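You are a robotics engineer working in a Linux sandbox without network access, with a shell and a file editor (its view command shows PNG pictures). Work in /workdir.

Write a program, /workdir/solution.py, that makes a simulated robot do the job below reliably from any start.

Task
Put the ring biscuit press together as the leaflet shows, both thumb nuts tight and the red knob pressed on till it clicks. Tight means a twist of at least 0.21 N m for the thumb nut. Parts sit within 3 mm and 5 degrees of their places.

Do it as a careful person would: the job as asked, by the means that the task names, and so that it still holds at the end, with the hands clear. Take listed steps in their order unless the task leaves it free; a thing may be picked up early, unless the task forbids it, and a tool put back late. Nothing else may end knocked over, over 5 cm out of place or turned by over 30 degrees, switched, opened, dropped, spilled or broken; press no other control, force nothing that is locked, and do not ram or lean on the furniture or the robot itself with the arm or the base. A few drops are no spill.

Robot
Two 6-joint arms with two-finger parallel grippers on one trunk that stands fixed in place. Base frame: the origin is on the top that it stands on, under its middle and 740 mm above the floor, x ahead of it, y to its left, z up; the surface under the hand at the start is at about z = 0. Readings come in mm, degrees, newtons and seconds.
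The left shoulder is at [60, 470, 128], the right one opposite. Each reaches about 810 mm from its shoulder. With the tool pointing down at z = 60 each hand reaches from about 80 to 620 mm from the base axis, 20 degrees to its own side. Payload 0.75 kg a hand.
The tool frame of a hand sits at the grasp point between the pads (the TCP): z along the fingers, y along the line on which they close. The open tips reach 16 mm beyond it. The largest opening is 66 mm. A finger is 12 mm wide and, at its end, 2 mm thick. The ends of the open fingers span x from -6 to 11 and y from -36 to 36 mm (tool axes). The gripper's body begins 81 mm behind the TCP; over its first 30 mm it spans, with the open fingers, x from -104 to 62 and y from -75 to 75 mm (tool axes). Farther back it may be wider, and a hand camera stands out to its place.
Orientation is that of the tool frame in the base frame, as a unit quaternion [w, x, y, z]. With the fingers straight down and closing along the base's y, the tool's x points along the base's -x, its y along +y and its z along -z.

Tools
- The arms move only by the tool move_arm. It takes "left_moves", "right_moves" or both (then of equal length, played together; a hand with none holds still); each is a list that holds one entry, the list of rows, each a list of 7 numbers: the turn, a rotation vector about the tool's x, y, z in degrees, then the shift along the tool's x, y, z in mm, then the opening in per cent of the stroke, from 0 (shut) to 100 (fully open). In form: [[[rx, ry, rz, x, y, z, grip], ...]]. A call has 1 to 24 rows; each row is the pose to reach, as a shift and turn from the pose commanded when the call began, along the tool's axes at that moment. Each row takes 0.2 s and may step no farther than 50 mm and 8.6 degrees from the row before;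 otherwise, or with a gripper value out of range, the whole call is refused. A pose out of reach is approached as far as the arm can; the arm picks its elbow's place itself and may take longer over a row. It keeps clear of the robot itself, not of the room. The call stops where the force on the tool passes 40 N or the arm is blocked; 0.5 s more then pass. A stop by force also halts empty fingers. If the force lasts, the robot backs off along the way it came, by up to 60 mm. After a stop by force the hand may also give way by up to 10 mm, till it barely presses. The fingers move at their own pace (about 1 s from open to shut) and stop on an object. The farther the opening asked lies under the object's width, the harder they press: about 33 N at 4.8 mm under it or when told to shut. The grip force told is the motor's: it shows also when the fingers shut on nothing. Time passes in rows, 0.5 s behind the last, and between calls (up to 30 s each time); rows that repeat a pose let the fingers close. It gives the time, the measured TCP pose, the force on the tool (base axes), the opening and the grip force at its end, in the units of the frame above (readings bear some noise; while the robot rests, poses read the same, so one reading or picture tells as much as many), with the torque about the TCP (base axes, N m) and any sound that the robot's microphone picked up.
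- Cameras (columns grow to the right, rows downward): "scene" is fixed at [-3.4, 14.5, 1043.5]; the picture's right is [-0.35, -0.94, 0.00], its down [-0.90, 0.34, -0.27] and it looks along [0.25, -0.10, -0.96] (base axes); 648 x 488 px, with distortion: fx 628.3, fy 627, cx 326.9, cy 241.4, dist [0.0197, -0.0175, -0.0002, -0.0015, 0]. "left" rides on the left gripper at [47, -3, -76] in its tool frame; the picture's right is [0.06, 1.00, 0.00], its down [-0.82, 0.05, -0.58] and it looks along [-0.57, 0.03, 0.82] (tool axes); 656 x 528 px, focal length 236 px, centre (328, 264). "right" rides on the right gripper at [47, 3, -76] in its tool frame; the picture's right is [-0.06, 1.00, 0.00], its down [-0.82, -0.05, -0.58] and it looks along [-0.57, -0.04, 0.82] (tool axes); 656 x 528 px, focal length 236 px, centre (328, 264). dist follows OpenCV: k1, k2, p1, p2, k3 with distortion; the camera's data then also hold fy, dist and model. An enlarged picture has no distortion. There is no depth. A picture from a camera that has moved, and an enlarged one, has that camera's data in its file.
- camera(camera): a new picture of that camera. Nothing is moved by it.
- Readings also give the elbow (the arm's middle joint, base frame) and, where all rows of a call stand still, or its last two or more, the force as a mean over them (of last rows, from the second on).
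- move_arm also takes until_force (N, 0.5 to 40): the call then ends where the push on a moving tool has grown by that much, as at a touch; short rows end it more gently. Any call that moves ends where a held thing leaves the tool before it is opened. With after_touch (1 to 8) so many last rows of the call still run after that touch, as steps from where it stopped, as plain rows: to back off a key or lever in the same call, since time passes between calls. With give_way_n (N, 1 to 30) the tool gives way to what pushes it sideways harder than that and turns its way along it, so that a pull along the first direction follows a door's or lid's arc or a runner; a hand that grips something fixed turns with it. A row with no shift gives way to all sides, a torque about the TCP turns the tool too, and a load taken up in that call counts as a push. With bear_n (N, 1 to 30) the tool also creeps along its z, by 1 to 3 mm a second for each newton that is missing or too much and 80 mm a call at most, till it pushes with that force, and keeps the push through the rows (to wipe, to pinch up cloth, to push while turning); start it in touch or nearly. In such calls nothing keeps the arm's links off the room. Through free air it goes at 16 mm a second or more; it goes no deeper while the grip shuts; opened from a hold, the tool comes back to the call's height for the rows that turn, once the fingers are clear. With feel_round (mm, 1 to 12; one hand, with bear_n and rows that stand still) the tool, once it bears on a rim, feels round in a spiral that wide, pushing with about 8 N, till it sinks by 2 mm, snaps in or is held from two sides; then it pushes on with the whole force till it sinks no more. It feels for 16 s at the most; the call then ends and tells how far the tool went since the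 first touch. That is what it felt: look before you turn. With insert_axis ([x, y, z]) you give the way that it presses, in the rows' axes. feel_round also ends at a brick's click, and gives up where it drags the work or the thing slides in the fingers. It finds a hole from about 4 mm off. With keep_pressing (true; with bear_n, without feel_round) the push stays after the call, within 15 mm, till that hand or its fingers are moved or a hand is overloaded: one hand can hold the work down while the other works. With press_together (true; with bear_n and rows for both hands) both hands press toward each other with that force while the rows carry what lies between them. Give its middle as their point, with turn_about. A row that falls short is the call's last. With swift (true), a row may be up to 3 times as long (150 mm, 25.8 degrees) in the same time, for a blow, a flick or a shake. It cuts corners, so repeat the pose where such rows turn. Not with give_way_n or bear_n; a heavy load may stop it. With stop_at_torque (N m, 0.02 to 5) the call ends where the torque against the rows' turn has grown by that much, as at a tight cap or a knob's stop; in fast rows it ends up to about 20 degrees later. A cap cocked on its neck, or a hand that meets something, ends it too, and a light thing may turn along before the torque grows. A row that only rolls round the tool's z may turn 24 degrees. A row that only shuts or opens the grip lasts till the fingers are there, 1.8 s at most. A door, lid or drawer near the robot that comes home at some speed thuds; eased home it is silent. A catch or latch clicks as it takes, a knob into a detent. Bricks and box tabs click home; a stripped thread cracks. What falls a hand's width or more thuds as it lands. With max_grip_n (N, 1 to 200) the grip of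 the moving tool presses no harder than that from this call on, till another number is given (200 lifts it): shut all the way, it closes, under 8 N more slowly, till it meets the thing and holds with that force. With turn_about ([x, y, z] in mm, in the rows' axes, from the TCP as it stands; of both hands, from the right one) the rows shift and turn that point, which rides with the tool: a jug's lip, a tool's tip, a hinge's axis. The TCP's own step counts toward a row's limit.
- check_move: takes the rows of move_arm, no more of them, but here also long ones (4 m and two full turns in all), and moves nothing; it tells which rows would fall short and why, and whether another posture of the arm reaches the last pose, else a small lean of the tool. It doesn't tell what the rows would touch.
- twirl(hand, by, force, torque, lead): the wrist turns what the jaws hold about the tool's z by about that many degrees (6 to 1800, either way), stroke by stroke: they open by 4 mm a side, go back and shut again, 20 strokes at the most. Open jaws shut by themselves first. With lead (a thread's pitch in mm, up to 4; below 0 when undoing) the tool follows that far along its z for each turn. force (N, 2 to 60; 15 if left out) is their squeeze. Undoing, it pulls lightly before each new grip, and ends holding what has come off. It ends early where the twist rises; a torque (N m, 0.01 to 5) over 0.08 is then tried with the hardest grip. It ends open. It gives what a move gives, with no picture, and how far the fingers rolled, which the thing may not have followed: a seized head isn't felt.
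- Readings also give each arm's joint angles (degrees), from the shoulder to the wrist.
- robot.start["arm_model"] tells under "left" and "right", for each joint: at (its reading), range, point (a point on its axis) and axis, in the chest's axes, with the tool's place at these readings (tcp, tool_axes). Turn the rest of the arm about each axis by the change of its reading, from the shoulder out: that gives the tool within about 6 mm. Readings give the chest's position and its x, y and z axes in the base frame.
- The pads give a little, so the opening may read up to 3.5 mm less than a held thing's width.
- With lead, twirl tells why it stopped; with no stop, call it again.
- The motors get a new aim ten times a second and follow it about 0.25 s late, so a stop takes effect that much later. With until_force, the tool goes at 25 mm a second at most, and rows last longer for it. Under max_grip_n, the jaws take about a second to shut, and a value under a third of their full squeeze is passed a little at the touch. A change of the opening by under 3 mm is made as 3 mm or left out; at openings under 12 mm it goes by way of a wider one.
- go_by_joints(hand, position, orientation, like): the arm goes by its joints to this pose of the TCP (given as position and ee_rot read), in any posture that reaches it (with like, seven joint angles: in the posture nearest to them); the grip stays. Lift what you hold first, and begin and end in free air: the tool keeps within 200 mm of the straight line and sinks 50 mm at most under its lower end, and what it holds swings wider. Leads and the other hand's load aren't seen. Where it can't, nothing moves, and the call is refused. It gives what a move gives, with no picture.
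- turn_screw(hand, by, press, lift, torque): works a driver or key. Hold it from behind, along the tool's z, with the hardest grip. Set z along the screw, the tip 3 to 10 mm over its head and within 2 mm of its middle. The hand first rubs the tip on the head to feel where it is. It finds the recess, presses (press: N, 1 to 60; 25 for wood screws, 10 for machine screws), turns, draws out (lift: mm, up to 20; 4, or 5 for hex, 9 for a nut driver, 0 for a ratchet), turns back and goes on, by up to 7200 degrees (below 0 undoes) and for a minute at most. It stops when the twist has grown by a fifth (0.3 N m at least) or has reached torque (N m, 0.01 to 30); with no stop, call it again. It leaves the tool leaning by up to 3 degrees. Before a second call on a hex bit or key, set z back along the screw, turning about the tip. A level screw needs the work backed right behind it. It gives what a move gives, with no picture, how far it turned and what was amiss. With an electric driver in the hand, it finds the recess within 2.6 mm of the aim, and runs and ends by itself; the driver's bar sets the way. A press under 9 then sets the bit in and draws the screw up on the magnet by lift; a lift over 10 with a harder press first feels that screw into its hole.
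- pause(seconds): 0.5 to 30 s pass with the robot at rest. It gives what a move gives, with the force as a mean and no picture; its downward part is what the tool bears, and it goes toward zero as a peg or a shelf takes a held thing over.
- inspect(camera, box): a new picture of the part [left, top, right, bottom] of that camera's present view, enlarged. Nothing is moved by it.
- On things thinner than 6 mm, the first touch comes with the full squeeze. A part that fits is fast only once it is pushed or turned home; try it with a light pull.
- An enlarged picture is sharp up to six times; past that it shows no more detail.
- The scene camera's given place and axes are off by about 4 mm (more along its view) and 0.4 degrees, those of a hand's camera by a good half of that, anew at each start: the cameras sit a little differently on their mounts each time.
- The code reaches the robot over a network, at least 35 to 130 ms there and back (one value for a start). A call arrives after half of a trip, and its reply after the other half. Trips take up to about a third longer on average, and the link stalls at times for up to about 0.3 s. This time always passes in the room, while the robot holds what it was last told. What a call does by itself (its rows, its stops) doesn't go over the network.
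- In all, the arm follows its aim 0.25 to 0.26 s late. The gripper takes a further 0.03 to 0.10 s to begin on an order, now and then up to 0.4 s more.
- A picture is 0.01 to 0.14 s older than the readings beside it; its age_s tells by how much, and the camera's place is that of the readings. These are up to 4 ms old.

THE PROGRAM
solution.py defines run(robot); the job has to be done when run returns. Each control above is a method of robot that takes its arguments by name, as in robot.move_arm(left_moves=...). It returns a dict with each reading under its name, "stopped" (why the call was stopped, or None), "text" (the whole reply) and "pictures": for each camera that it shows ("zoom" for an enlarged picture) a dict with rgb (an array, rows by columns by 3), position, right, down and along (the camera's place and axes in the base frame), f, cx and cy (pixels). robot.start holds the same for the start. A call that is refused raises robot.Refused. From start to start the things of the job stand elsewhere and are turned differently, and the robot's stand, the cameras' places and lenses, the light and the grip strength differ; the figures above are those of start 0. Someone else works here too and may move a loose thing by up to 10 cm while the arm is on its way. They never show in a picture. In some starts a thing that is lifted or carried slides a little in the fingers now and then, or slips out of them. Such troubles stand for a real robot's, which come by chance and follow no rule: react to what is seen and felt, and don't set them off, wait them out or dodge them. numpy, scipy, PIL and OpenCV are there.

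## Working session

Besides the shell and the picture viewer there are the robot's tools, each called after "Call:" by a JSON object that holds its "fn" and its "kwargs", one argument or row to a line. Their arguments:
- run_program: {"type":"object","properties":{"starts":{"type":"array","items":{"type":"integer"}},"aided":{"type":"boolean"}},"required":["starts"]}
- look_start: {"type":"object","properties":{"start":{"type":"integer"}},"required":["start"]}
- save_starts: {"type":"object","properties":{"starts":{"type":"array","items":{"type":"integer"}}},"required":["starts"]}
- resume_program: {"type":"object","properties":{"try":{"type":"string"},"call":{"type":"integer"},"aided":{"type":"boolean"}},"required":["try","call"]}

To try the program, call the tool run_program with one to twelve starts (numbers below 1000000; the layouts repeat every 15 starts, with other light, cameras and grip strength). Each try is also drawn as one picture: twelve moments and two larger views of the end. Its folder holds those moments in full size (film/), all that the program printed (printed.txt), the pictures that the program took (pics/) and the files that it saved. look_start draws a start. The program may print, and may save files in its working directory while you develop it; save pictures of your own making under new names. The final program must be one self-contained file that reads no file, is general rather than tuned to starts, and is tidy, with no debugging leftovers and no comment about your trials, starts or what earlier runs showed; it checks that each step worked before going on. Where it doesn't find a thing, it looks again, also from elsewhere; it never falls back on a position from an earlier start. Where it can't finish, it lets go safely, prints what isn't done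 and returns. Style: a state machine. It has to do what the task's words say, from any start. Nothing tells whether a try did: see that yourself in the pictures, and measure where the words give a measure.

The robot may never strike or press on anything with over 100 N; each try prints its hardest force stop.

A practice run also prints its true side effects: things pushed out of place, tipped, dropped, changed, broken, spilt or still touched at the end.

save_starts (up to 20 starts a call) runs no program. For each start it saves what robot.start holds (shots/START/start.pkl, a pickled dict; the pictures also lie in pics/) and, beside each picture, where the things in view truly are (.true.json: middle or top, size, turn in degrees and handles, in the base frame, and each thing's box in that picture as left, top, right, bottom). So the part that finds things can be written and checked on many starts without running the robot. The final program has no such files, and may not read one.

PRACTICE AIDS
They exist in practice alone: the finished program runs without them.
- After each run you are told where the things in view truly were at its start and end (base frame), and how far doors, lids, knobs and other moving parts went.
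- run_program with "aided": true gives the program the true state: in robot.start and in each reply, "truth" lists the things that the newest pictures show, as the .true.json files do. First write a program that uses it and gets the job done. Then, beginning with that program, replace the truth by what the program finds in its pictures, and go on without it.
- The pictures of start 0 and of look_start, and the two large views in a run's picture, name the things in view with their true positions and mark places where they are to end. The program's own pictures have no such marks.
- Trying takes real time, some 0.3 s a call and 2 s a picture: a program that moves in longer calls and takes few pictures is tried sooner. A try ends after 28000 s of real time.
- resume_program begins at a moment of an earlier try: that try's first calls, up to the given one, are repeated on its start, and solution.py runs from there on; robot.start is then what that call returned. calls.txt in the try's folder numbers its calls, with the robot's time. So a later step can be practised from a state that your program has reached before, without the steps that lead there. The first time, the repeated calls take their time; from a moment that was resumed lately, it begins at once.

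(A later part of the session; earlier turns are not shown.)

```bash
cd /workdir && cat src/y_dev.py exp/mock.py exp/det.py exp/det2.sh lg.sh sub.py exp/ck.py; ls worlds; nproc; free -g
```

```text
# ---------------------------------------------------------------- DEV ONLY
import pickle, time, os, sys, traceback, functools, base64, zlib
np.set_printoptions(precision=2, suppress=True, linewidth=200)
DEV = dict(n=0, calls=0, clock=0.0, t0=time.time(), truth=None, state='')
NAMES = {'press stand': 'stand', 'catch dish': 'dish', 'wide yoke': 'yoke', 'die cup': 'cup', 'ring die': 'die', 'dough barrel': 'barrel', 'plunger': 'plunger',
         'spacer sleeve': 'sleeve', 'narrow bridge': 'bridge', 'thumb nut': 'nut', 'palm knob': 'knob', 'draining board': 'board', 'peg board': 'board', 'press leaflet': 'leaflet'}
def log(*a):
    with open('log.txt', 'a') as f: print('[%d %.0fs %.0f]' % (DEV['calls'], DEV['clock'], time.time() - DEV['t0']), *a, file=f)
_call = Rig.call
def call(self, name, **kw):
    r = _call(self, name, **kw); DEV['calls'] += 1
    if 'clock' in r: DEV['clock'] = r['clock']
    if r.get('truth'): DEV['truth'] = r['truth']
    if name != 'inspect':
        with open('moves.txt', 'a') as f: print(DEV['calls'], DEV['state'], {k: v for k, v in kw.items() if 'moves' not in k}, [len(v[0]) for k, v in kw.items() if 'moves' in k], r['text'].replace('\n', ' | '), file=f)
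        if r['stopped']: log('STOPPED', r['stopped'])
        for k in r:
            if 'sound' in k or 'heard' in k:
                if r[k]: log('SOUND', k, r[k])
    return r
Rig.call = call
_send = Arm.send
def send(self, commands, *a, **kw):
    q0, s0, t0 = self.q.copy(), joints_for(self.shoulder, self.sent), DEV['clock']
    s = _send(self, commands, *a, **kw)
    with open('ctl.pkl', 'ab') as f: pickle.dump(dict(side=self.side, q0=q0, s0=s0, rows=joints_for(self.shoulder, commands), q=self.q.copy(), F=self.force, T=self.torque, t0=t0, t=DEV['clock'], stopped=s, held=self.held and self.held.kind, state=DEV['state'], kw=kw, lag=self.lag.copy()), f)
    return s
Arm.send = send
_follow = Arm.follow
def follow(self, rows, *a, **kw):
    s = _follow(self, rows, *a, **kw); T = rows[-1]
    log('   move', self.side[0], len(rows), 'to', T(PAD), 'err', self.pose(PAD) - T(PAD), rotvec(self.pose.R @ T.R.T), 'F', self.force, 'w %.1f' % self.width)
    return s
Arm.follow = follow
_snap = Rig.snap
def snap(self, arm, *a, **kw):
    DEV['truth'] = None
    v = _snap(self, arm, *a, **kw); DEV['n'] += 1; v.tag = DEV['n']; v.who = arm.side if arm else 'scene'
    T = DEV['truth']; T = T['things'] if isinstance(T, dict) else T or []
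    for t in T: DEV.setdefault('known', {}).setdefault(NAMES.get(t['name']), []).append((DEV['calls'], t))
    return v
Rig.snap = snap
def overlay(view, bodies, others):
    im = (255 * (view.rgb[:, :, ::-1] / 255.) ** 0.75).astype(np.uint8).copy()
    for u in view.outline(bodies, others, step=7)[1]: cv2.circle(im, (int(u[0] * 16), int(u[1] * 16)), 14, (255, 0, 255), -1, cv2.LINE_AA, 4)
    return im
def bare(v):
    return dict(jpg=cv2.imencode('.jpg', v.rgb, [cv2.IMWRITE_JPEG_QUALITY, 98, cv2.IMWRITE_JPEG_SAMPLING_FACTOR, cv2.IMWRITE_JPEG_SAMPLING_FACTOR_444])[1], valid=cv2.imencode('.png', v.valid)[1], R=v.camera.R, p=v.camera.p, f=v.f, c=v.centre, screens=[(s.pose.R, s.pose.p, s.shape.hull.points) if isinstance(s, Body) else (s.centres, s.radii) for s in v.screens if not any(s is b for b in FIXTURES)], tag=v.tag, who=v.who)
_locate = locate
def locate(views, bodies, others=(), *a, **kw):
    f = _locate(views, bodies, others, *a, **kw)
    if not views or not hasattr(views[0], 'tag') or DEV.get('quiet'): return f
    moved = [b.moved(f.motion) for b in bodies]; c = f.pivot if f.pivot is not None else bodies[0].middle
    name = 'f%03d_%s_%s' % (views[0].tag, DEV['state'], bodies[0].kind)
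    log('  fit', name, [v.who for v in views], 'score %.2f n %d' % (f.score, f.count), 'shift', f.motion(c) - c, 'turn', rotvec(f.motion.R), 'sd', None if f.doubt is None else np.sqrt(np.diag(f.doubt)))
    T = [t for n, t in DEV.get('known', {}).get(bodies[0].kind, []) if n > DEV['calls'] - len(views) - 1]
    if T and bodies[0].kind != 'stand':
        t = min(T, key=lambda t: norm(t['centre'] - moved[0].middle)); log('      truth', t['centre'], 'tilt', t['tilt'], 'yaw', t['yaw'], 'mine-truth', moved[0].middle - t['centre'], 'tilt %.1f' % angle(moved[0].pose.axis, Z))
    cv2.imwrite(name + '.jpg', np.hstack([cv2.resize(overlay(v, moved, others), (int(v.rgb.shape[1] * 528 / v.rgb.shape[0]), 528)) for v in views]))
    pk = lambda B: [(b.kind, b.pose.R, b.pose.p) for b in B if b.kind in SHAPES]
    pickle.dump(dict(views=[bare(v) for v in views], bodies=pk(bodies), others=pk(others), a=a, kw=kw, motion=(f.motion.R, f.motion.p), score=f.score), open(name + '.pkl', 'wb'))
    return f
_learn = ArmModel.learn
def learn(self, q, fit):
    T = fit.motion.inv() @ self.true(q)
    with open('model.pkl', 'ab') as f: pickle.dump((self.shoulder, q, T.R, T.p, fit.pivot, fit.doubt), f)
    _learn(self, q, fit)
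ArmModel.learn = learn
def truth_body(t):
    k = NAMES[t['name']]; b = Body(k, Pose()); R = about(Z, t['yaw'] + (90 if k == 'leaflet' else 0))
    if k in ('stand', 'board', 'leaflet'): return b.at(Pose(R, [*t['centre'][:2], 0]))
    return b.at(Pose(R, np.array(t['centre']) - R @ b.centre))
class Saver(pickle.Pickler):
    def persistent_id(self, o):
        if o is DEV.get('robot'): return ('robot',)
        if isinstance(o, type) and o.__name__ in globals() and globals()[o.__name__] is o and o.__name__ != 'Rotation': return ('class', o.__name__)
        if isinstance(o, (Shape, Hull)):
            for k, s in SHAPES.items():
                if o is s: return ('shape', k)
class Loader(pickle.Unpickler):
    def persistent_load(self, i): return DEV['robot'] if i[0] == 'robot' else globals()[i[1]] if i[0] == 'class' else SHAPES[i[1]]
def describe(b):
    return '%s %s tilt %.0f' % (b.kind, b.middle.round(), angle(b.pose.axis, Z))
def against_truth(world):
    out = []
    for b in world.bodies:
        T = [t for n, t in DEV.get('known', {}).get(b.kind, [])]
        t = min(T, key=lambda t: norm(t['centre'] - b.middle), default=None)
        out.append(describe(b) + ('' if t is None or b.kind not in KINDS else ' (e%.0f t%.0f)' % (norm(t['centre'] - b.middle), t.get('tilt', 0))))
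    log('  world:', '; '.join(out))
_take_stock = Job.take_stock
def take_stock(self, views):
    _take_stock(self, views); against_truth(self.world)
    for v in views:
        if not hasattr(v, 'tag'): continue
        im = v.rgb[:, :, ::-1].copy()
        for b in self.world.bodies:
            for u in v.outline([b], [o for o in self.world.bodies if o is not b], 4)[1]: cv2.circle(im, (int(u[0]), int(u[1])), 1 + im.shape[1] // 1000, (255, 0, 255), -1)
        cv2.imwrite('stock_%03d_%s.jpg' % (v.tag, v.who), im)
        pickle.dump(bare(v), open('stock_%03d_%s.pkl' % (v.tag, v.who), 'wb'))
Job.take_stock = take_stock
def quietly(fn):
    def w(*a, **kw):
        DEV['quiet'] = DEV.get('quiet', 0) + 1
        try: return fn(*a, **kw)
        finally: DEV['quiet'] -= 1
    return w
_find, _weigh = quietly(find), weigh
def find(views, kind, *a, **kw):
    f = _find(views, kind, *a, **kw)
    log('  find', kind, None if f is None else '%s q %.2f g %.1f %s' % (describe(f.body), f.quality, f.gain, getattr(f.view, 'who', '')))
    return f
def weigh(views, body, *a, **kw):
    f = (_weigh if len(views) == 1 else quietly(_weigh))(views, body, *a, **kw)
    if not DEV.get('quiet'): log('  weigh', describe(f.body), 'q %.2f g %.1f' % (f.quality, f.gain))
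    return f
def traced(name):
    fn = getattr(Job, name)
    @functools.wraps(fn)
    def w(self, *a):
        DEV['state'] = name; log('STATE', name, self.step)
        if name in CHECKPOINTS:
            with open('ck_%03d_%s.pkl' % (DEV['calls'], name), 'wb') as f: Saver(f).dump(self)
        try: r = fn(self, *a)
        except Trouble as e: log('TROUBLE', name, e); raise
        except Exception: log('FAULT', traceback.format_exc()); raise
        if name == 'choose' and r == self.reach:
            g = self.grip; put = g.target @ g.in_hand.inv()
            log('  plan', describe(g.part), g.arm.side, 'seat' if g.goal.seat else 'ASIDE tilt %.0f' % angle(g.target.axis, Z), 'cost %.1f' % g.cost, 'pad', g.in_hand.local(PAD), 'lean %.0f' % angle(g.in_hand.axis, -Z), 'pick q', joints_for(g.arm.shoulder, g.pick).round(), 'put q', joints_for(g.arm.shoulder, put).round(), 'at', g.target.p)
        if name in ('align', 'check_hold') and self.arm.held: log('  in hand: pad', self.arm.held.pose.local(PAD), 'axis', self.arm.held.pose.axis)
        if name in ('verify',) and self.step in self.world.placed: b = self.world.placed[self.step]; log('  placed', self.world.stand.pose.local(b.pose.p), 'tilt %.1f' % angle(b.pose.axis, Z))
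        if name == 'reach_nut': t = self.turning; log('  turning', t.arm.side, 'lean', t.lean, 'first', t.first, 'arc', t.arc)
        if name in ('spin', 'tighten'): log('  turned', self.turned[self.step], 'twist %.2f' % self.twist(), np.array(self.twists))
        return r
    setattr(Job, name, w)
_pass_gate = Job.pass_gate
def pass_gate(self, gate, offset):
    r = _pass_gate(self, gate, offset); log('  gate', gate, 'offset', offset, 'height %.1f' % self.height(), r); return r
Job.pass_gate = pass_gate
# kinematic dry run with faked vision: python exp/mock.py LAYOUT...
import sys,os,pickle,json,time,glob,types
D='/tmp/mock%s'%os.environ.get('MOCKD','')
os.makedirs(D,exist_ok=True); os.chdir(D)
for f in glob.glob('*'): os.remove(f)
mod=types.ModuleType('sol'); sys.modules['sol']=mod; G=mod.__dict__
exec(compile(open('/workdir/solution.py').read(),'/workdir/solution.py','exec'),G)
globals().update({k:G[k] for k in('np','Pose','rot','rotvec','Rotation','quaternion_matrix','camera_pose','KINDS','Fit','norm','joints_for','SHOULDERS','Body','Z','DEV','Job')})
class Mock:
    class Refused(Exception): pass
    def __init__(s,n):
        s.start=pickle.load(open(f'/workdir/shots/{n}/start.pkl','rb'))
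        s.t=0; s.pics=0; s.n=n
        if os.path.exists(f'/workdir/worlds/{n}.pkl'): s.B=[Body(k,Pose(R,p)) for k,R,p in pickle.load(open(f'/workdir/worlds/{n}.pkl','rb'))]
        else:
            T=[]
            for c in('scene','left','right'):
                for t in json.load(open(f'/workdir/shots/{n}/pics/000_{c}.true.json'))['things']:
                    if t['name'] in G['NAMES'] and not any(t['centre']==u['centre'] for u in T): T.append(t)
            s.B=[G['truth_body'](t) for t in T]
        s.P={h:Pose(quaternion_matrix(s.start[h+'_ee_rot']),s.start[h+'_position']) for h in('left','right')}; s.w={h:66. for h in s.P}
        s.M={h:s.P[h].inv()@camera_pose(s.start['pictures'][h]) for h in s.P}
    def reply(s):
        r=dict(stopped=None,text='',clock=s.t); job=DEV['job']
        for h,P in s.P.items():
            q=Rotation.from_matrix(P.R).as_quat(); r.update({h+'_position':list(P.p),h+'_ee_rot':[q[3],*q[:3]],h+'_grip_width':s.w[h],h+'_force':[0,0,0],h+'_ft_torque':[0,0,0.3*(DEV['state']=='tighten')]})
        if DEV['state']=='press_knob': r['heard']='snap'
        return r
    def move_arm(s,left_moves=None,right_moves=None,swift=False,**kw):
        for h,m in(('left',left_moves),('right',right_moves)):
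            if not m: continue
            rows=m[0]; assert 1<=len(rows)<=24; last=Pose(); k=3 if swift else 1
            for r in rows:
                T=Pose(rot(r[:3]),r[3:6]); d,a=last.gap(T); last=T
                assert d<=50*k and a<=8.6*k,(d,a)
            s.P[h]=s.P[h]@last; w=rows[-1][6]*0.66; job=DEV['job']
            s.w[h]=w if w>0 else 27 if DEV['state'] in('spin','tighten') else KINDS[job.grip.part.kind].width
            s.t+=0.2*len(rows)+0.6
        return s.reply()
    def inspect(s,camera,box):
        p=dict(s.start['pictures'][camera]); s.pics+=1
        if camera!='scene':
            C=s.P[camera]@s.M[camera]; p.update(position=C.p,right=C.R[:,0],down=C.R[:,1],along=C.R[:,2])
        return dict(pictures=dict(zoom=p))
fake=lambda views,bodies,*a,**k:Fit(Pose(),0.8,300,np.eye(6)*0.1,bodies[0].middle)
G['locate']=G['refine']=fake; G['Arm'].PLAY=np.full(6,1e-3)
G['weigh']=lambda views,body,*a,**k:types.SimpleNamespace(body=body,quality=0.9,gain=3)
G['CHECKPOINTS']=('choose',)
def find_stand(self,views):
    self.world.stand=self.world.stand or [b for b in m.B if b.kind=='stand'][0]; return True
def take_stock(self,views):
    if not self.world.others:
        self.world.loose=[b for b in m.B if b.kind in KINDS]; self.world.others=[b for b in m.B if b.kind in('board','leaflet')]; G['against_truth'](self.world)
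Job.find_stand=find_stand; Job.take_stock=take_stock
_init=Job.__init__
def init(self,r): DEV['job']=self; _init(self,r)
Job.__init__=init
if os.environ.get('MOCKX'): exec(open(os.environ['MOCKX']).read(),G)
for n in sys.argv[1:]:
    m=Mock(int(n)); t=time.process_time(); DEV.update(calls=0); G['log']('START',n); G['run'](m); print('start',n,'sim %.0f pics %d calls %d cpu %.0f'%(m.t,m.pics,DEV['calls'],time.process_time()-t),'done',len(DEV['job'].done),flush=True)
import sys; sys.path.insert(0,'/workdir/exp')
from sv import *
ORDER=['stand','leaflet','board','board','knob','cup','yoke','bridge','dish','plunger','sleeve','sleeve','die','nut','nut','barrel']
sel=sys.argv[1:]
for d in DIRS:
    if sel and d[-2:] not in sel: continue
    V=[loadview(d,n) for n in ('scene','left_b','right_b')]; T=truth(d); w=World(); t0=time.process_time(); out=[]
    for n,k in enumerate(ORDER):
        if n==1:
            for v in V[1:]:
                f=locate([v],[w.stand]+[b for b in w.others if b.kind=='board'],[],within(10,1),w.stand.middle)
                m=f.motion.inv(); v.camera=m@v.camera
                v.screens=[s.moved(m) if isinstance(s,Body) and s.kind=='finger' else s for s in v.screens]
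        f=find(V if n>=1 else V[:1],k,w)
        vis=[t for t in T.get(k,[]) if any(not v.hidden(np.array([t['centre']]),[])[0] for v in V)]
        if f is None: out.append('%s:none%s'%(k,'!!' if vis else '')); continue
        t=min(T.get(k,[]),key=lambda t:norm(t['centre']-f.body.middle),default=None)
        e=norm((t['centre']-f.body.middle)[:2]) if t else -1; tl=angle(f.body.pose.axis,Z); tt=t.get('tilt',0) if t else 0
        if k in KINDS and KINDS[k].reversible: tl=min(tl,180-tl); tt=min(tt,180-tt)
        ok=e<27 and abs(tl-tt)<15
        if not ok or f.gain<1.8: out.append('%s%s q%.2f g%.1f %s e%.0f t%.0f/%.0f%s'%('' if ok else 'X-',k,f.quality,f.gain,'slr'[V.index(f.view)],e,tl,tt,'' if vis else ' hid'))
        if k=='stand': w.stand=f.body
        else: (w.loose if k in KINDS else w.others).append(f.body)
    print(d[-2:],'%.0fs'%(time.process_time()-t0),' | '.join(out),flush=True)
    pickle.dump([(b.kind,b.pose.R,b.pose.p) for b in w.bodies],open('/workdir/worlds/%d.pkl'%(int(d[-2:])%15),'wb'))
    for v,name in zip(V,'slr'):
        im=v.rgb[:,:,::-1].copy()
        for b in w.bodies:
            for u in v.outline([b],[o for o in w.bodies if o is not b],4)[1]: cv2.circle(im,(int(u[0]),int(u[1])),2,(255,0,255),-1)
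        cv2.imwrite('/tmp/det_%s_%s.jpg'%(name,d[-2:]),im)
cd /workdir; export OMP_NUM_THREADS=1 OPENBLAS_NUM_THREADS=1
(python exp/det.py 15 16 17 18 19 20 > /tmp/d1.txt &  python exp/det.py 21 23 24 25 26 28 > /tmp/d2.txt; wait); cat /tmp/d1.txt /tmp/d2.txt
#!/bin/bash
# compact log: ./lg.sh file-or-run-prefix [extra regex to drop]
f=$1; [ -f "$f" ] || f=$(ls runs/$1*/log.txt)
grep -h -v -E "    move [lr]|STATE (reach |grasp|check_hold|carry|lift|inspect_part|verify|choose|insert|tick_off|spin|align)|${2:-XXXX}" $f | sed -E 's/ sd \[.*//; s/ +/ /g; s/\[ /[/g; s/ \]/]/g; s/^\[([0-9]+) [0-9]+s ([0-9]+)\]/\1 \2/; s/([0-9])\.([] ])/\1\2/g' | cut -c1-${W:-190}
def sub(f,a,b,n=1):
    f='/workdir/'+f; s=open(f).read(); assert a in s,(f,a); open(f,'w').write(s.replace(a,b) if n==0 else s.replace(a,b,n))
def between(f,a,b,new):
    f='/workdir/'+f; s=open(f).read(); i=s.index(a); j=s.index(b,i+1) if b else len(s); open(f,'w').write(s[:i]+new+s[j:])
import sys,os,types,time,glob,pickle
os.makedirs('/tmp/ck',exist_ok=True); os.chdir('/tmp/ck')
mod=types.ModuleType('sol'); sys.modules['sol']=mod; G=mod.__dict__
exec(compile(open('/workdir/solution.py').read(),'/workdir/solution.py','exec'),G)
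globals().update({k:v for k,v in G.items() if not k.startswith('__')})
DEV['robot']=None
def load(run,name): return Loader(open(sorted(glob.glob('/workdir/runs/%s/ck_%s*.pkl'%(run,name)))[0],'rb')).load()
def worst(world,arm,tool,width,skip=(),held=None,balls=None):
    c,r,m=arm_balls(arm.shoulder,Pose.join([tool]),width,held); s=((world.distances(c,skip,balls)-r)/m)[0]; i=np.argmin(s)
    b=min([b for b in world.bodies+FIXTURES if not any(b is o for o in skip)],key=lambda b:b.distance(c[0,i]))
    return 'slack %.2f room %.1f ball %s r%.0f at %s near %s %.1f'%(s[i],s[i]*m[i],tool.local(c[0,i]).round(),r[i],c[0,i].round(),b.kind,b.distance(c[0,i])-r[i])
0.pkl
1.pkl
10.pkl
11.pkl
13.pkl
2.pkl
3.pkl
4.pkl
5.pkl
6.pkl
8.pkl
9.pkl
2
               total        used        free      shared  buff/cache   available
Mem:               3           0           3           0           0           3
Swap:              0           0           0
```

```bash
cd /workdir && ls runs | tail -8 && W=230 ./lg.sh 020_start8 "fit f|truth|weigh|find " | tail -45; grep -n "out of reach" runs/020_start8*/moves.txt | cut -c1-420 | head -8
```

```text
018_start25
018_start26
018_start28
019_start7
020_start12
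020_start14
020_start7
020_start8
412 2078 turned 270.0 twist -0.02 []
416 2091 turned 405.0 twist -0.02 []
417 2099 STOPPED stopped in row 7 (right hand): the held thing left the tool; the commanded pose is now the measured one
417 2099 TROUBLE spin the hand lost its hold on it: stopped in row 7 (right hand): the held thing left the tool; the commanded pose is now the measured one
417 2099 STATE recover ('nut', 1)
418 2101 STATE survey ('nut', 1)
437 2152 world: stand [427 -10 100] tilt 0; dish [427 -11 28] tilt 0 (e6 t0); yoke [427 -10 80] tilt 0 (e5 t0); cup [429 -10 82] tilt 0 (e5 t0); die [428 -10 90] tilt 1 (e5 t0); barrel [428 -10 124] tilt 0 (e6 t0); plunger [427 -1
437 2153 STATE search ('nut', 1)
437 2153 STATE reach_nut ('nut', 1)
443 2194 turning right lean 10 first -225.0 arc 172.5
446 2210 TROUBLE spin the hand lost its hold on it: None
446 2210 STATE recover ('nut', 1)
447 2212 STATE survey ('nut', 1)
467 2252 world: stand [437 -19 100] tilt 0; dish [437 -19 28] tilt 0 (e6 t0); yoke [438 -19 80] tilt 0 (e6 t0); cup [439 -18 82] tilt 0 (e5 t0); die [438 -18 90] tilt 1 (e5 t0); barrel [438 -18 124] tilt 0 (e5 t0); plunger [438 -1
467 2253 STATE search ('nut', 1)
467 2253 STATE reach_nut ('nut', 1)
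472 2276 turning right lean 10 first -232.5 arc 157.5
475 2281 TROUBLE spin the hand lost its hold on it: None
475 2281 STATE recover ('nut', 1)
476 2283 STATE survey ('nut', 1)
495 2319 world: stand [437 -19 100] tilt 0; dish [437 -19 28] tilt 0 (e6 t0); yoke [438 -19 80] tilt 0 (e6 t0); cup [439 -18 82] tilt 0 (e5 t0); die [438 -18 90] tilt 1 (e5 t0); barrel [438 -18 124] tilt 0 (e5 t0); plunger [438 -1
495 2320 STATE search ('nut', 1)
495 2320 STATE reach_nut ('nut', 1)
501 2353 turning right lean 10 first -232.5 arc 157.5
506 2368 TROUBLE spin the hand lost its hold on it: None
506 2368 STATE recover ('nut', 1)
507 2369 STATE survey ('nut', 1)
511 2388 STOPPED stopped in row 8 (right hand): the arm was blocked; the commanded pose is now the measured one
511 2388 TROUBLE survey the right arm: stopped in row 8 (right hand): the arm was blocked; the commanded pose is now the measured one
511 2388 STATE recover ('nut', 1)
511 2388 STATE survey ('nut', 1)
531 2431 world: stand [437 -19 100] tilt 0; dish [437 -19 28] tilt 0 (e6 t0); yoke [438 -19 80] tilt 0 (e6 t0); cup [439 -18 82] tilt 0 (e5 t0); die [438 -18 90] tilt 1 (e5 t0); barrel [438 -18 124] tilt 0 (e5 t0); plunger [438 -1
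531 2432 STATE search ('nut', 1)
531 2432 STATE reach_nut ('nut', 1)
537 2469 turning right lean 10 first -232.5 arc 157.5
540 2482 TROUBLE spin the hand lost its hold on it: None
540 2482 STATE recover ('nut', 1)
541 2483 STATE survey ('nut', 1)
561 2541 world: stand [473 -31 100] tilt 0; dish [473 -32 28] tilt 0 (e7 t2); yoke [474 -31 80] tilt 0 (e7 t2); cup [474 -30 82] tilt 0 (e7 t2); die [474 -31 90] tilt 1 (e8 t2); barrel [474 -30 124] tilt 0 (e9 t2); plunger [474 -3
561 2542 STATE search ('nut', 1)
561 2542 STATE reach_nut ('nut', 1)
566 2572 turning right lean 20 first -262.5 arc 112.5
569 2578 TROUBLE spin the hand lost its hold on it: None
569 2578 STATE finish ('nut', 1)
573 2593 END cpu 379
275:401 reach_nut {} [16] clock: 750.5 | left_position: [441.2, 115.9, 293.4] | left_ee_rot: [0.288, 0.714, 0.535, -0.347] | left_force: [-1.9, -0.1, 0.8] | left_ft_torque: [0.02, -0.04, 0.07] | left_grip_width: 35.5 | left_grasp_force: 0.1 | left_joint angles: [25.3, 21.2, 0.0, 63.8, 52.4, 83.5, -81.9] | left_elbow: [207.9, 400.0, 386.0] | right_position: [195.1, -342.6, 21.8] | right_ee_rot: [-0.054, 0.843, -0.534,
277:404 reach_nut {} [16] clock: 758.1 | left_position: [441.4, 116.1, 292.2] | left_ee_rot: [0.287, 0.714, 0.536, -0.348] | left_force: [-1.4, -0.1, -0.1] | left_ft_torque: [0.01, 0.0, 0.06] | left_grip_width: 35.5 | left_grasp_force: 0.1 | left_joint angles: [25.3, 21.3, 0.0, 63.9, 52.4, 83.6, -81.9] | left_elbow: [208.9, 400.2, 386.0] | right_position: [406.2, -44.3, 212.6] | right_ee_rot: [-0.046, 0.865, -0.496, 
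296:440 reach_nut {} [6] clock: 818.4 | left_position: [441.5, 82.8, 289.5] | left_ee_rot: [0.282, 0.718, 0.537, -0.343] | left_force: [-4.4, 2.5, -1.5] | left_ft_torque: [0.07, 0.04, -0.08] | left_grip_width: 66.1 | left_grasp_force: 0.1 | left_joint angles: [29.1, 25.3, 0.0, 57.7, 50.6, 82.3, -77.7] | left_elbow: [218.9, 381.8, 373.9] | right_position: [177.3, -351.4, 24.5] | right_ee_rot: [-0.009, 0.913, -0.407, 0
298:443 reach_nut {} [15] clock: 826.4 | left_position: [442.1, 82.3, 289.3] | left_ee_rot: [0.282, 0.717, 0.537, -0.343] | left_force: [-2.4, 1.5, 0.9] | left_ft_torque: [0.04, -0.03, -0.06] | left_grip_width: 66.1 | left_grasp_force: 0.1 | left_joint angles: [29.1, 25.4, 0.0, 57.6, 50.7, 82.2, -77.6] | left_elbow: [218.9, 380.9, 373.8] | right_position: [396.1, -59.4, 212.0] | right_ee_rot: [-0.006, 0.92, -0.388, -
307:469 reach_nut {} [24] clock: 865.6 | left_position: [461.3, 70.2, 285.2] | left_ee_rot: [0.279, 0.717, 0.538, -0.344] | left_force: [-6.5, 4.0, -2.3] | left_ft_torque: [0.08, -0.01, 0.0] | left_grip_width: 66.1 | left_grasp_force: 0.0 | left_joint angles: [29.2, 31.9, 0.0, 47.4, 50.3, 84.8, -74.4] | left_elbow: [243.0, 367.9, 351.1] | right_position: [416.3, -93.0, 249.1] | right_ee_rot: [-0.025, 0.891, -0.452, -
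309:472 reach_nut {} [22] clock: 870.3 | left_position: [461.4, 69.7, 285.2] | left_ee_rot: [0.279, 0.717, 0.538, -0.344] | left_force: [-4.8, 2.5, -0.9] | left_ft_torque: [0.05, -0.04, 0.01] | left_grip_width: 66.1 | left_grasp_force: 0.1 | left_joint angles: [29.3, 32.0, 0.0, 47.3, 50.3, 84.8, -74.4] | left_elbow: [243.0, 367.9, 351.1] | right_position: [413.6, -90.5, 245.4] | right_ee_rot: [-0.019, 0.891, -0.451, 
310:473 spin {} [7] clock: 871.1 | left_position: [461.5, 69.6, 285.4] | left_ee_rot: [0.279, 0.717, 0.537, -0.344] | left_force: [-4.6, 1.9, -0.7] | left_ft_torque: [0.05, -0.04, -0.01] | left_grip_width: 66.1 | left_grasp_force: 0.0 | left_joint angles: [29.3, 32.0, 0.0, 47.2, 50.3, 84.7, -74.4] | left_elbow: [243.0, 367.9, 351.1] | right_position: [411.0, -93.8, 251.1] | right_ee_rot: [-0.017, 0.892, -0.45, -0.042
311:474 spin {} [9] clock: 872.0 | left_position: [461.5, 69.5, 285.4] | left_ee_rot: [0.279, 0.717, 0.537, -0.344] | left_force: [-3.9, 3.5, -1.4] | left_ft_torque: [0.06, -0.02, -0.03] | left_grip_width: 66.1 | left_grasp_force: 0.0 | left_joint angles: [29.3, 32.0, 0.0, 47.2, 50.3, 84.7, -74.4] | left_elbow: [243.0, 367.9, 351.1] | right_position: [405.4, -101.5, 277.1] | right_ee_rot: [-0.036, 0.892, -0.449, -0.0
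```

```bash
cd /workdir && grep -n "out of reach" runs/020_start8*/moves.txt | head -3 | sed -E 's/left_position.*right_position/ … right_position/' | cut -c1-900; echo; grep -E "^\[(39[0-9]|40[0-9]) " runs/020_start8*/log.txt | cut -c1-220
```

```text
275:401 reach_nut {} [16] clock: 750.5 |  … right_position: [195.1, -342.6, 21.8] | right_ee_rot: [-0.054, 0.843, -0.534, 0.048] | right_force: [3.6, 4.1, -1.3] | right_ft_torque: [-0.09, 0.09, 0.02] | right_grip_width: 37.6 | right_grasp_force: 0.0 | right_joint angles: [47.9, -21.4, 0.0, 155.7, -6.9, 39.0, -62.3] | right_elbow: [24.0, -510.0, 428.8] | right hand out of reach, approached as far as the arm can: row 12 (row 12: the arm would meet the robot's body; short by 47.0 mm and 2.0 degrees) | right joints allow a turn about the tool's z of: [150.0, 0.0] | chest position: [0.0, 0.1, 128.2] | chest axes: [[1.0, 0.0, 0.0], [0.0, 1.0, 0.0], [0.0, 0.0, 1.0]]
277:404 reach_nut {} [16] clock: 758.1 |  … right_position: [406.2, -44.3, 212.6] | right_ee_rot: [-0.046, 0.865, -0.496, -0.057] | right_force: [-3.9, -4.4, -1.5] | right_ft_torque: [-0.07, -0.01, -0.04] | right_grip_width: 37.6 | right_grasp_force: 0.1 | right_joint angles: [48.2, 47.8, 0.0, 17.7, 8.0, 110.6, -69.2] | right_elbow: [235.1, -274.9, 285.8] | right hand out of reach, approached as far as the arm can: row 6 (row 6: the arm is stretched; short by 6.0 mm and 0.0 degrees) | right joints allow a turn about the tool's z of: [240.0, -100.0] | chest position: [0.0, 0.1, 128.2] | chest axes: [[1.0, 0.0, 0.0], [0.0, 1.0, 0.0], [0.0, 0.0, 1.0]]
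296:440 reach_nut {} [6] clock: 818.4 |  … right_position: [177.3, -351.4, 24.5] | right_ee_rot: [-0.009, 0.913, -0.407, 0.032] | right_force: [4.4, 3.2, -1.1] | right_ft_torque: [-0.08, 0.08, -0.03] | right_grip_width: 38.0 | right_grasp_force: 0.0 | right_joint angles: [49.2, -22.6, 0.0, 155.5, -4.6, 45.2, -79.5] | right_elbow: [19.9, -515.7, 428.0] | right hand out of reach, approached as far as the arm can: row 2 (row 2: the arm would meet the robot's body; short by 34.0 mm and 1.0 degrees) | right joints allow a turn about the tool's z of: [0.0, -20.0] | chest position: [0.0, 0.1, 128.2] | chest axes: [[1.0, 0.0, 0.0], [0.0, 1.0, 0.0], [0.0, 0.0, 1.0]]

[390 723s 1999]    move l 1 to [399.4  -40.56 218.41] err [ 0.9  -1.34 -5.89] [0.11 0.24 0.39] F [ 7.6 -9.4  2.7] w 26.5
[391 724s 2001]    move l 1 to [399.4  -40.56 216.91] err [-0.34  0.14 -0.69] [ 0.29  0.27 -0.07] F [-0.6 -0.5 -3.4] w 26.5
[392 725s 2004]    move l 3 to [399.4  -40.56 205.41] err [ 0.37 -0.09  5.22] [-0.39 -0.59  0.01] F [ 8.  -8.8  4.3] w 26.5
[393 730s 2019]    move l 22 to [399.4  -40.56 205.41] err [ 0.67 -0.03  2.02] [-0.4  -0.53  0.17] F [ 1.9 -3.4  2.1] w 26.5
[393 730s 2019]   gate 11 offset [0. 0. 0.] height 6.0 True
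[394 732s 2022]    move l 2 to [399.4  -40.56 199.41] err [ 1.16 -0.45  2.06] [-0.57 -0.32  0.29] F [-2.7  2.4 -2.9] w 26.5
[396 735s 2026]    move l 6 to [398.37 -14.02 237.51] err [-1.16  0.82  1.21] [-0.01 -0.35  0.03] F [ 6.4 -7.2  1.5] w 35.5
[396 735s 2026] STATE verify ('nut', 1)
[398 735s 2030]   fit f097_verify_stand ['left'] score 0.81 n 268 shift [-0.37 -0.41  0.25] turn [0.03 0.04 0.03] sd [0.22 0.38 0.41 0.14 0.12 0.2 ]
[398 735s 2030]   fit f098_verify_stand ['right'] score 0.65 n 1319 shift [ 0.03  0.05 -0.12] turn [-0.02  0.11 -0.01] sd [0.15 0.05 0.12 0.04 0.09 0.09]
[398 735s 2031]   fit f097_verify_nut ['left', 'right'] score 0.77 n 163 shift [ 0.22 -0.49 -0.01] turn [-0.4  -0.48 -0.  ] sd [0.29 0.19 0.16 0.78 0.71 1.5 ]
[398 735s 2031]       truth [399.0, -38.0, 197.0] tilt 0 yaw 108.0 mine-truth [ 0.94 -5.   -0.01] tilt 0.6
[398 735s 2031]   placed [ 62.56   0.25 188.99] tilt 0.6
[398 735s 2031] STATE choose ('nut', 1)
[398 735s 2031] STATE reach_nut ('nut', 1)
[399 741s 2037]    move l 9 to [443.04 108.11 290.97] err [0.91 1.07 2.93] [-0.23 -0.27  0.09] F [ 0.4 -0.9  1.9] w 35.5
[401 750s 2047]    move r 29 to [399.72 -42.52 241.5 ] err [-210.14 -303.25 -224.29] [ -8.02 -12.53 -11.01] F [ 3.6  4.1 -1.3] w 37.6
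[402 750s 2049]   fit f099_reach_nut_stand ['right'] score 0.00 n 0 shift [0. 0. 0.] turn [0. 0. 0.] sd None
[402 750s 2049]   fit f099_reach_nut_stand ['right'] score 0.00 n 0 shift [0. 0. 0.] turn [0. 0. 0.] sd None
[404 758s 2056]    move r 37 to [399.72 -42.52 201.5 ] err [ 5.26 -8.27  8.79] [-1.23 -2.14  0.11] F [-3.9 -4.4 -1.5] w 37.6
[404 758s 2056]   turning right lean 15 first -240.0 arc 135.0
[404 758s 2056] STATE spin ('nut', 1)
[405 759s 2057]    move r 2 to [399.72 -42.52 201.5 ] err [ 3.62 -2.77  6.64] [-0.39 -1.62 -0.52] F [5.9 6.1 2.1] w 37.6
[406 760s 2058]    move r 1 to [399.72 -42.52 201.5 ] err [ 2.65 -1.18  6.4 ] [ 0.47 -1.18 -0.28] F [6.1 6.8 3.1] w 37.6
[408 765s 2066]   turned 135.0 twist -0.00 []
[408 765s 2066] STATE spin ('nut', 1)
[409 766s 2067]    move r 1 to [399.72 -42.52 201.03] err [ 1.5  -0.31 12.64] [ 0.96 -1.33  0.26] F [ 1.6  0.5 -0.1] w 38.3
```

```bash
cd /workdir && grep -c "out of reach" runs/0{1,2}*/moves.txt 2>/dev/null | grep -v ":0"; grep -h -o "hand out of reach[^|]*" runs/020_start8*/moves.txt | sed -E 's/[0-9.]+/N/g' | sort | uniq -c; grep -h -o "STOPPED.*" runs/*/log.txt | sed -E 's/[0-9.]+/N/g' | sort | uniq -c; W=200 ./lg.sh 020_start12 "fit f|truth|weigh|find |gate|in hand|placed|turned" | head -70
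```

```text
runs/014_start7/moves.txt:1
runs/020_start8/moves.txt:27
      3 hand out of reach, approached as far as the arm can: row N (row N: joint N at its end (N is at the shoulder); short by N mm and N degrees) 
     20 hand out of reach, approached as far as the arm can: row N (row N: the arm is stretched; short by N mm and N degrees) 
      4 hand out of reach, approached as far as the arm can: row N (row N: the arm would meet the robot's body; short by N mm and N degrees) 
      1 STOPPED stopped in row N (left hand): the held thing left the tool; the commanded pose is now the measured one
      1 STOPPED stopped in row N (right hand): the arm was blocked; the commanded pose is now the measured one
      1 STOPPED stopped in row N (right hand): the force on the tool passed its limit at N N (the readings are from after the stop); the commanded pose is now the measured one
      3 STOPPED stopped in row N (right hand): the held thing left the tool; the commanded pose is now the measured one
      2 STOPPED stopped in row N (right hand): the torque grew by the amount asked; the commanded pose is now the measured one
      1 STOPPED the arm has no room for the strokes
0 1 STATE rise ('dish', 0)
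2 6 STATE survey ('dish', 0)
22 386 world: stand [272 7 100] tilt 0; knob [271 -310 25] tilt 0 (e6 t0); cup [201 -244 22] tilt 1 (e6 t0); yoke [143 279 10] tilt 7 (e10 t7); bridge [274 279 13] tilt 1 (e9 t0); dish [202 -167 18] t
22 388 STATE search ('dish', 0)
22 395 plan dish [202 -167 18] tilt 0 right seat cost 2.2 pad [0 0 17] lean 52 pick q [93 19 123 -54 70 140] put q [84 37 87 -60 65 115] at [272.34 7.27 19]
45 515 plan yoke [143 279 10] tilt 7 left seat cost 4.6 pad [-0 0 10.73] lean 8 pick q [-72 -8 143 8 50 -9] put q [-64 27 77 -3 69 -154] at [272.34 7.27 75]
74 633 plan cup [201 -244 22] tilt 1 right seat cost 0.9 pad [0 0 24.5] lean 0 pick q [58 -4 133 -0 52 -9] put q [66 36 59 0 84 -55] at [272.34 7.27 71]
86 711 STOPPED stopped in row 6 (right hand): the held thing left the tool; the commanded pose is now the measured one
86 711 SOUND heard thud
86 711 TROUBLE carry the right arm: stopped in row 6 (right hand): the held thing left the tool; the commanded pose is now the measured one
86 711 STATE recover ('cup', 0)
87 714 STATE survey ('cup', 0)
106 790 world: stand [272 7 100] tilt 0; dish [273 7 28] tilt 0 (e9 t0); yoke [273 7 80] tilt 0 (e9 t0); knob [271 -312 23] tilt 0 (e8 t0); bridge [274 280 13] tilt 1 (e9 t0); plunger [368 -275 72] ti
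106 791 STATE search ('cup', 0)
106 794 plan cup [208 -233 20] tilt 0 right seat cost 0.9 pad [0 0 24.5] lean 0 pick q [58 -2 131 -0 51 21] put q [66 36 59 0 84 -55] at [272.34 7.27 71]
128 933 plan die [200 -313 25] tilt 1 right seat cost 0.6 pad [-0 0 27] lean 30 pick q [21 -15 149 36 54 -119] put q [77 29 76 -31 70 85] at [272.34 7.27 74.5]
150 1037 plan barrel [307 -131 53] tilt 2 right seat cost 0.1 pad [-0 0 66] lean 30 pick q [47 3 122 28 30 -53] put q [64 14 90 9 46 -17] at [272.34 7.27 79]
182 1182 plan plunger [368 -275 72] tilt 0 right seat cost 0.0 pad [-0 0 85] lean 30 pick q [33 -10 132 -2 28 3] put q [64 13 84 8 54 -15] at [272.34 7.27 104.5]
205 1269 plan sleeve [342 277 47] tilt 3 left seat cost 1.1 pad [0 0 68] lean 45 pick q [-59 -2 137 65 49 -121] put q [-82 30 71 45 67 -82] at [273.39 -54.72 85]
259 1530 plan sleeve [338 341 50] tilt 1 left seat cost 0.1 pad [-0 0 68] lean 23 pick q [-20 -15 138 -13 35 28] put q [-63 5 99 2 53 -5] at [271.28 69.27 85]
260 1548 TROUBLE reach no clear way for the left arm
260 1548 STATE recover ('sleeve', 1)
260 1548 STATE survey ('sleeve', 1)
280 1618 world: stand [272 7 100] tilt 0; dish [273 7 28] tilt 0 (e9 t0); yoke [273 7 80] tilt 0 (e9 t0); cup [273 7 82] tilt 1 (e9 t0); die [272 7 90] tilt 1 (e9 t0); barrel [274 8 124] tilt 0 (e9 t0
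280 1619 STATE search ('sleeve', 1)
280 1619 plan sleeve [338 341 50] tilt 1 left seat cost 0.2 pad [-0 0 68] lean 23 pick q [-12 -11 134 -27 46 73] put q [-63 5 99 2 53 -5] at [271.28 69.27 85]
309 1713 plan bridge [275 279 13] tilt 1 left seat cost 2.2 pad [0 0 11.38] lean 15 pick q [-33 -4 138 -21 38 73] put q [-63 21 70 -7 76 27] at [272.34 7.27 170]
340 1798 plan nut [233 168 16] tilt 1 left seat cost 0.2 pad [-0 0 12] lean 23 pick q [-52 2 133 -30 30 65] put q [-67 27 57 -3 73 7] at [273.39 -54.72 189]
361 1862 STATE reach_nut ('nut', -1)
366 1885 turning right lean 0 first -172.5 arc 240.0
385 1991 STATE tighten ('nut', -1)
397 2033 STATE tighten ('nut', -1)
407 2064 STATE check_nut ('nut', -1)
409 2069 plan nut [379 174 13] tilt 50 left seat cost 0.5 pad [-0 0 12] lean 52 pick q [-43 24 97 2 58 -44] put q [-49 -5 115 -54 39 75] at [271.28 69.27 189]
434 2142 STATE reach_nut ('nut', 1)
439 2171 turning left lean 0 first -300.0 arc 240.0
457 2294 STATE tighten ('nut', 1)
466 2333 STATE check_nut ('nut', 1)
468 2338 plan knob [271 -313 22] tilt 0 right seat cost 0.2 pad [-0 0 21] lean 23 pick q [25 -13 148 30 32 -69] put q [64 18 64 5 76 -12] at [272.34 7.27 222]
490 2404 STATE press_knob ('knob', 0)
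498 2428 SOUND heard snap
499 2431 STATE finish ('knob', 0)
502 2446 END cpu 335
```

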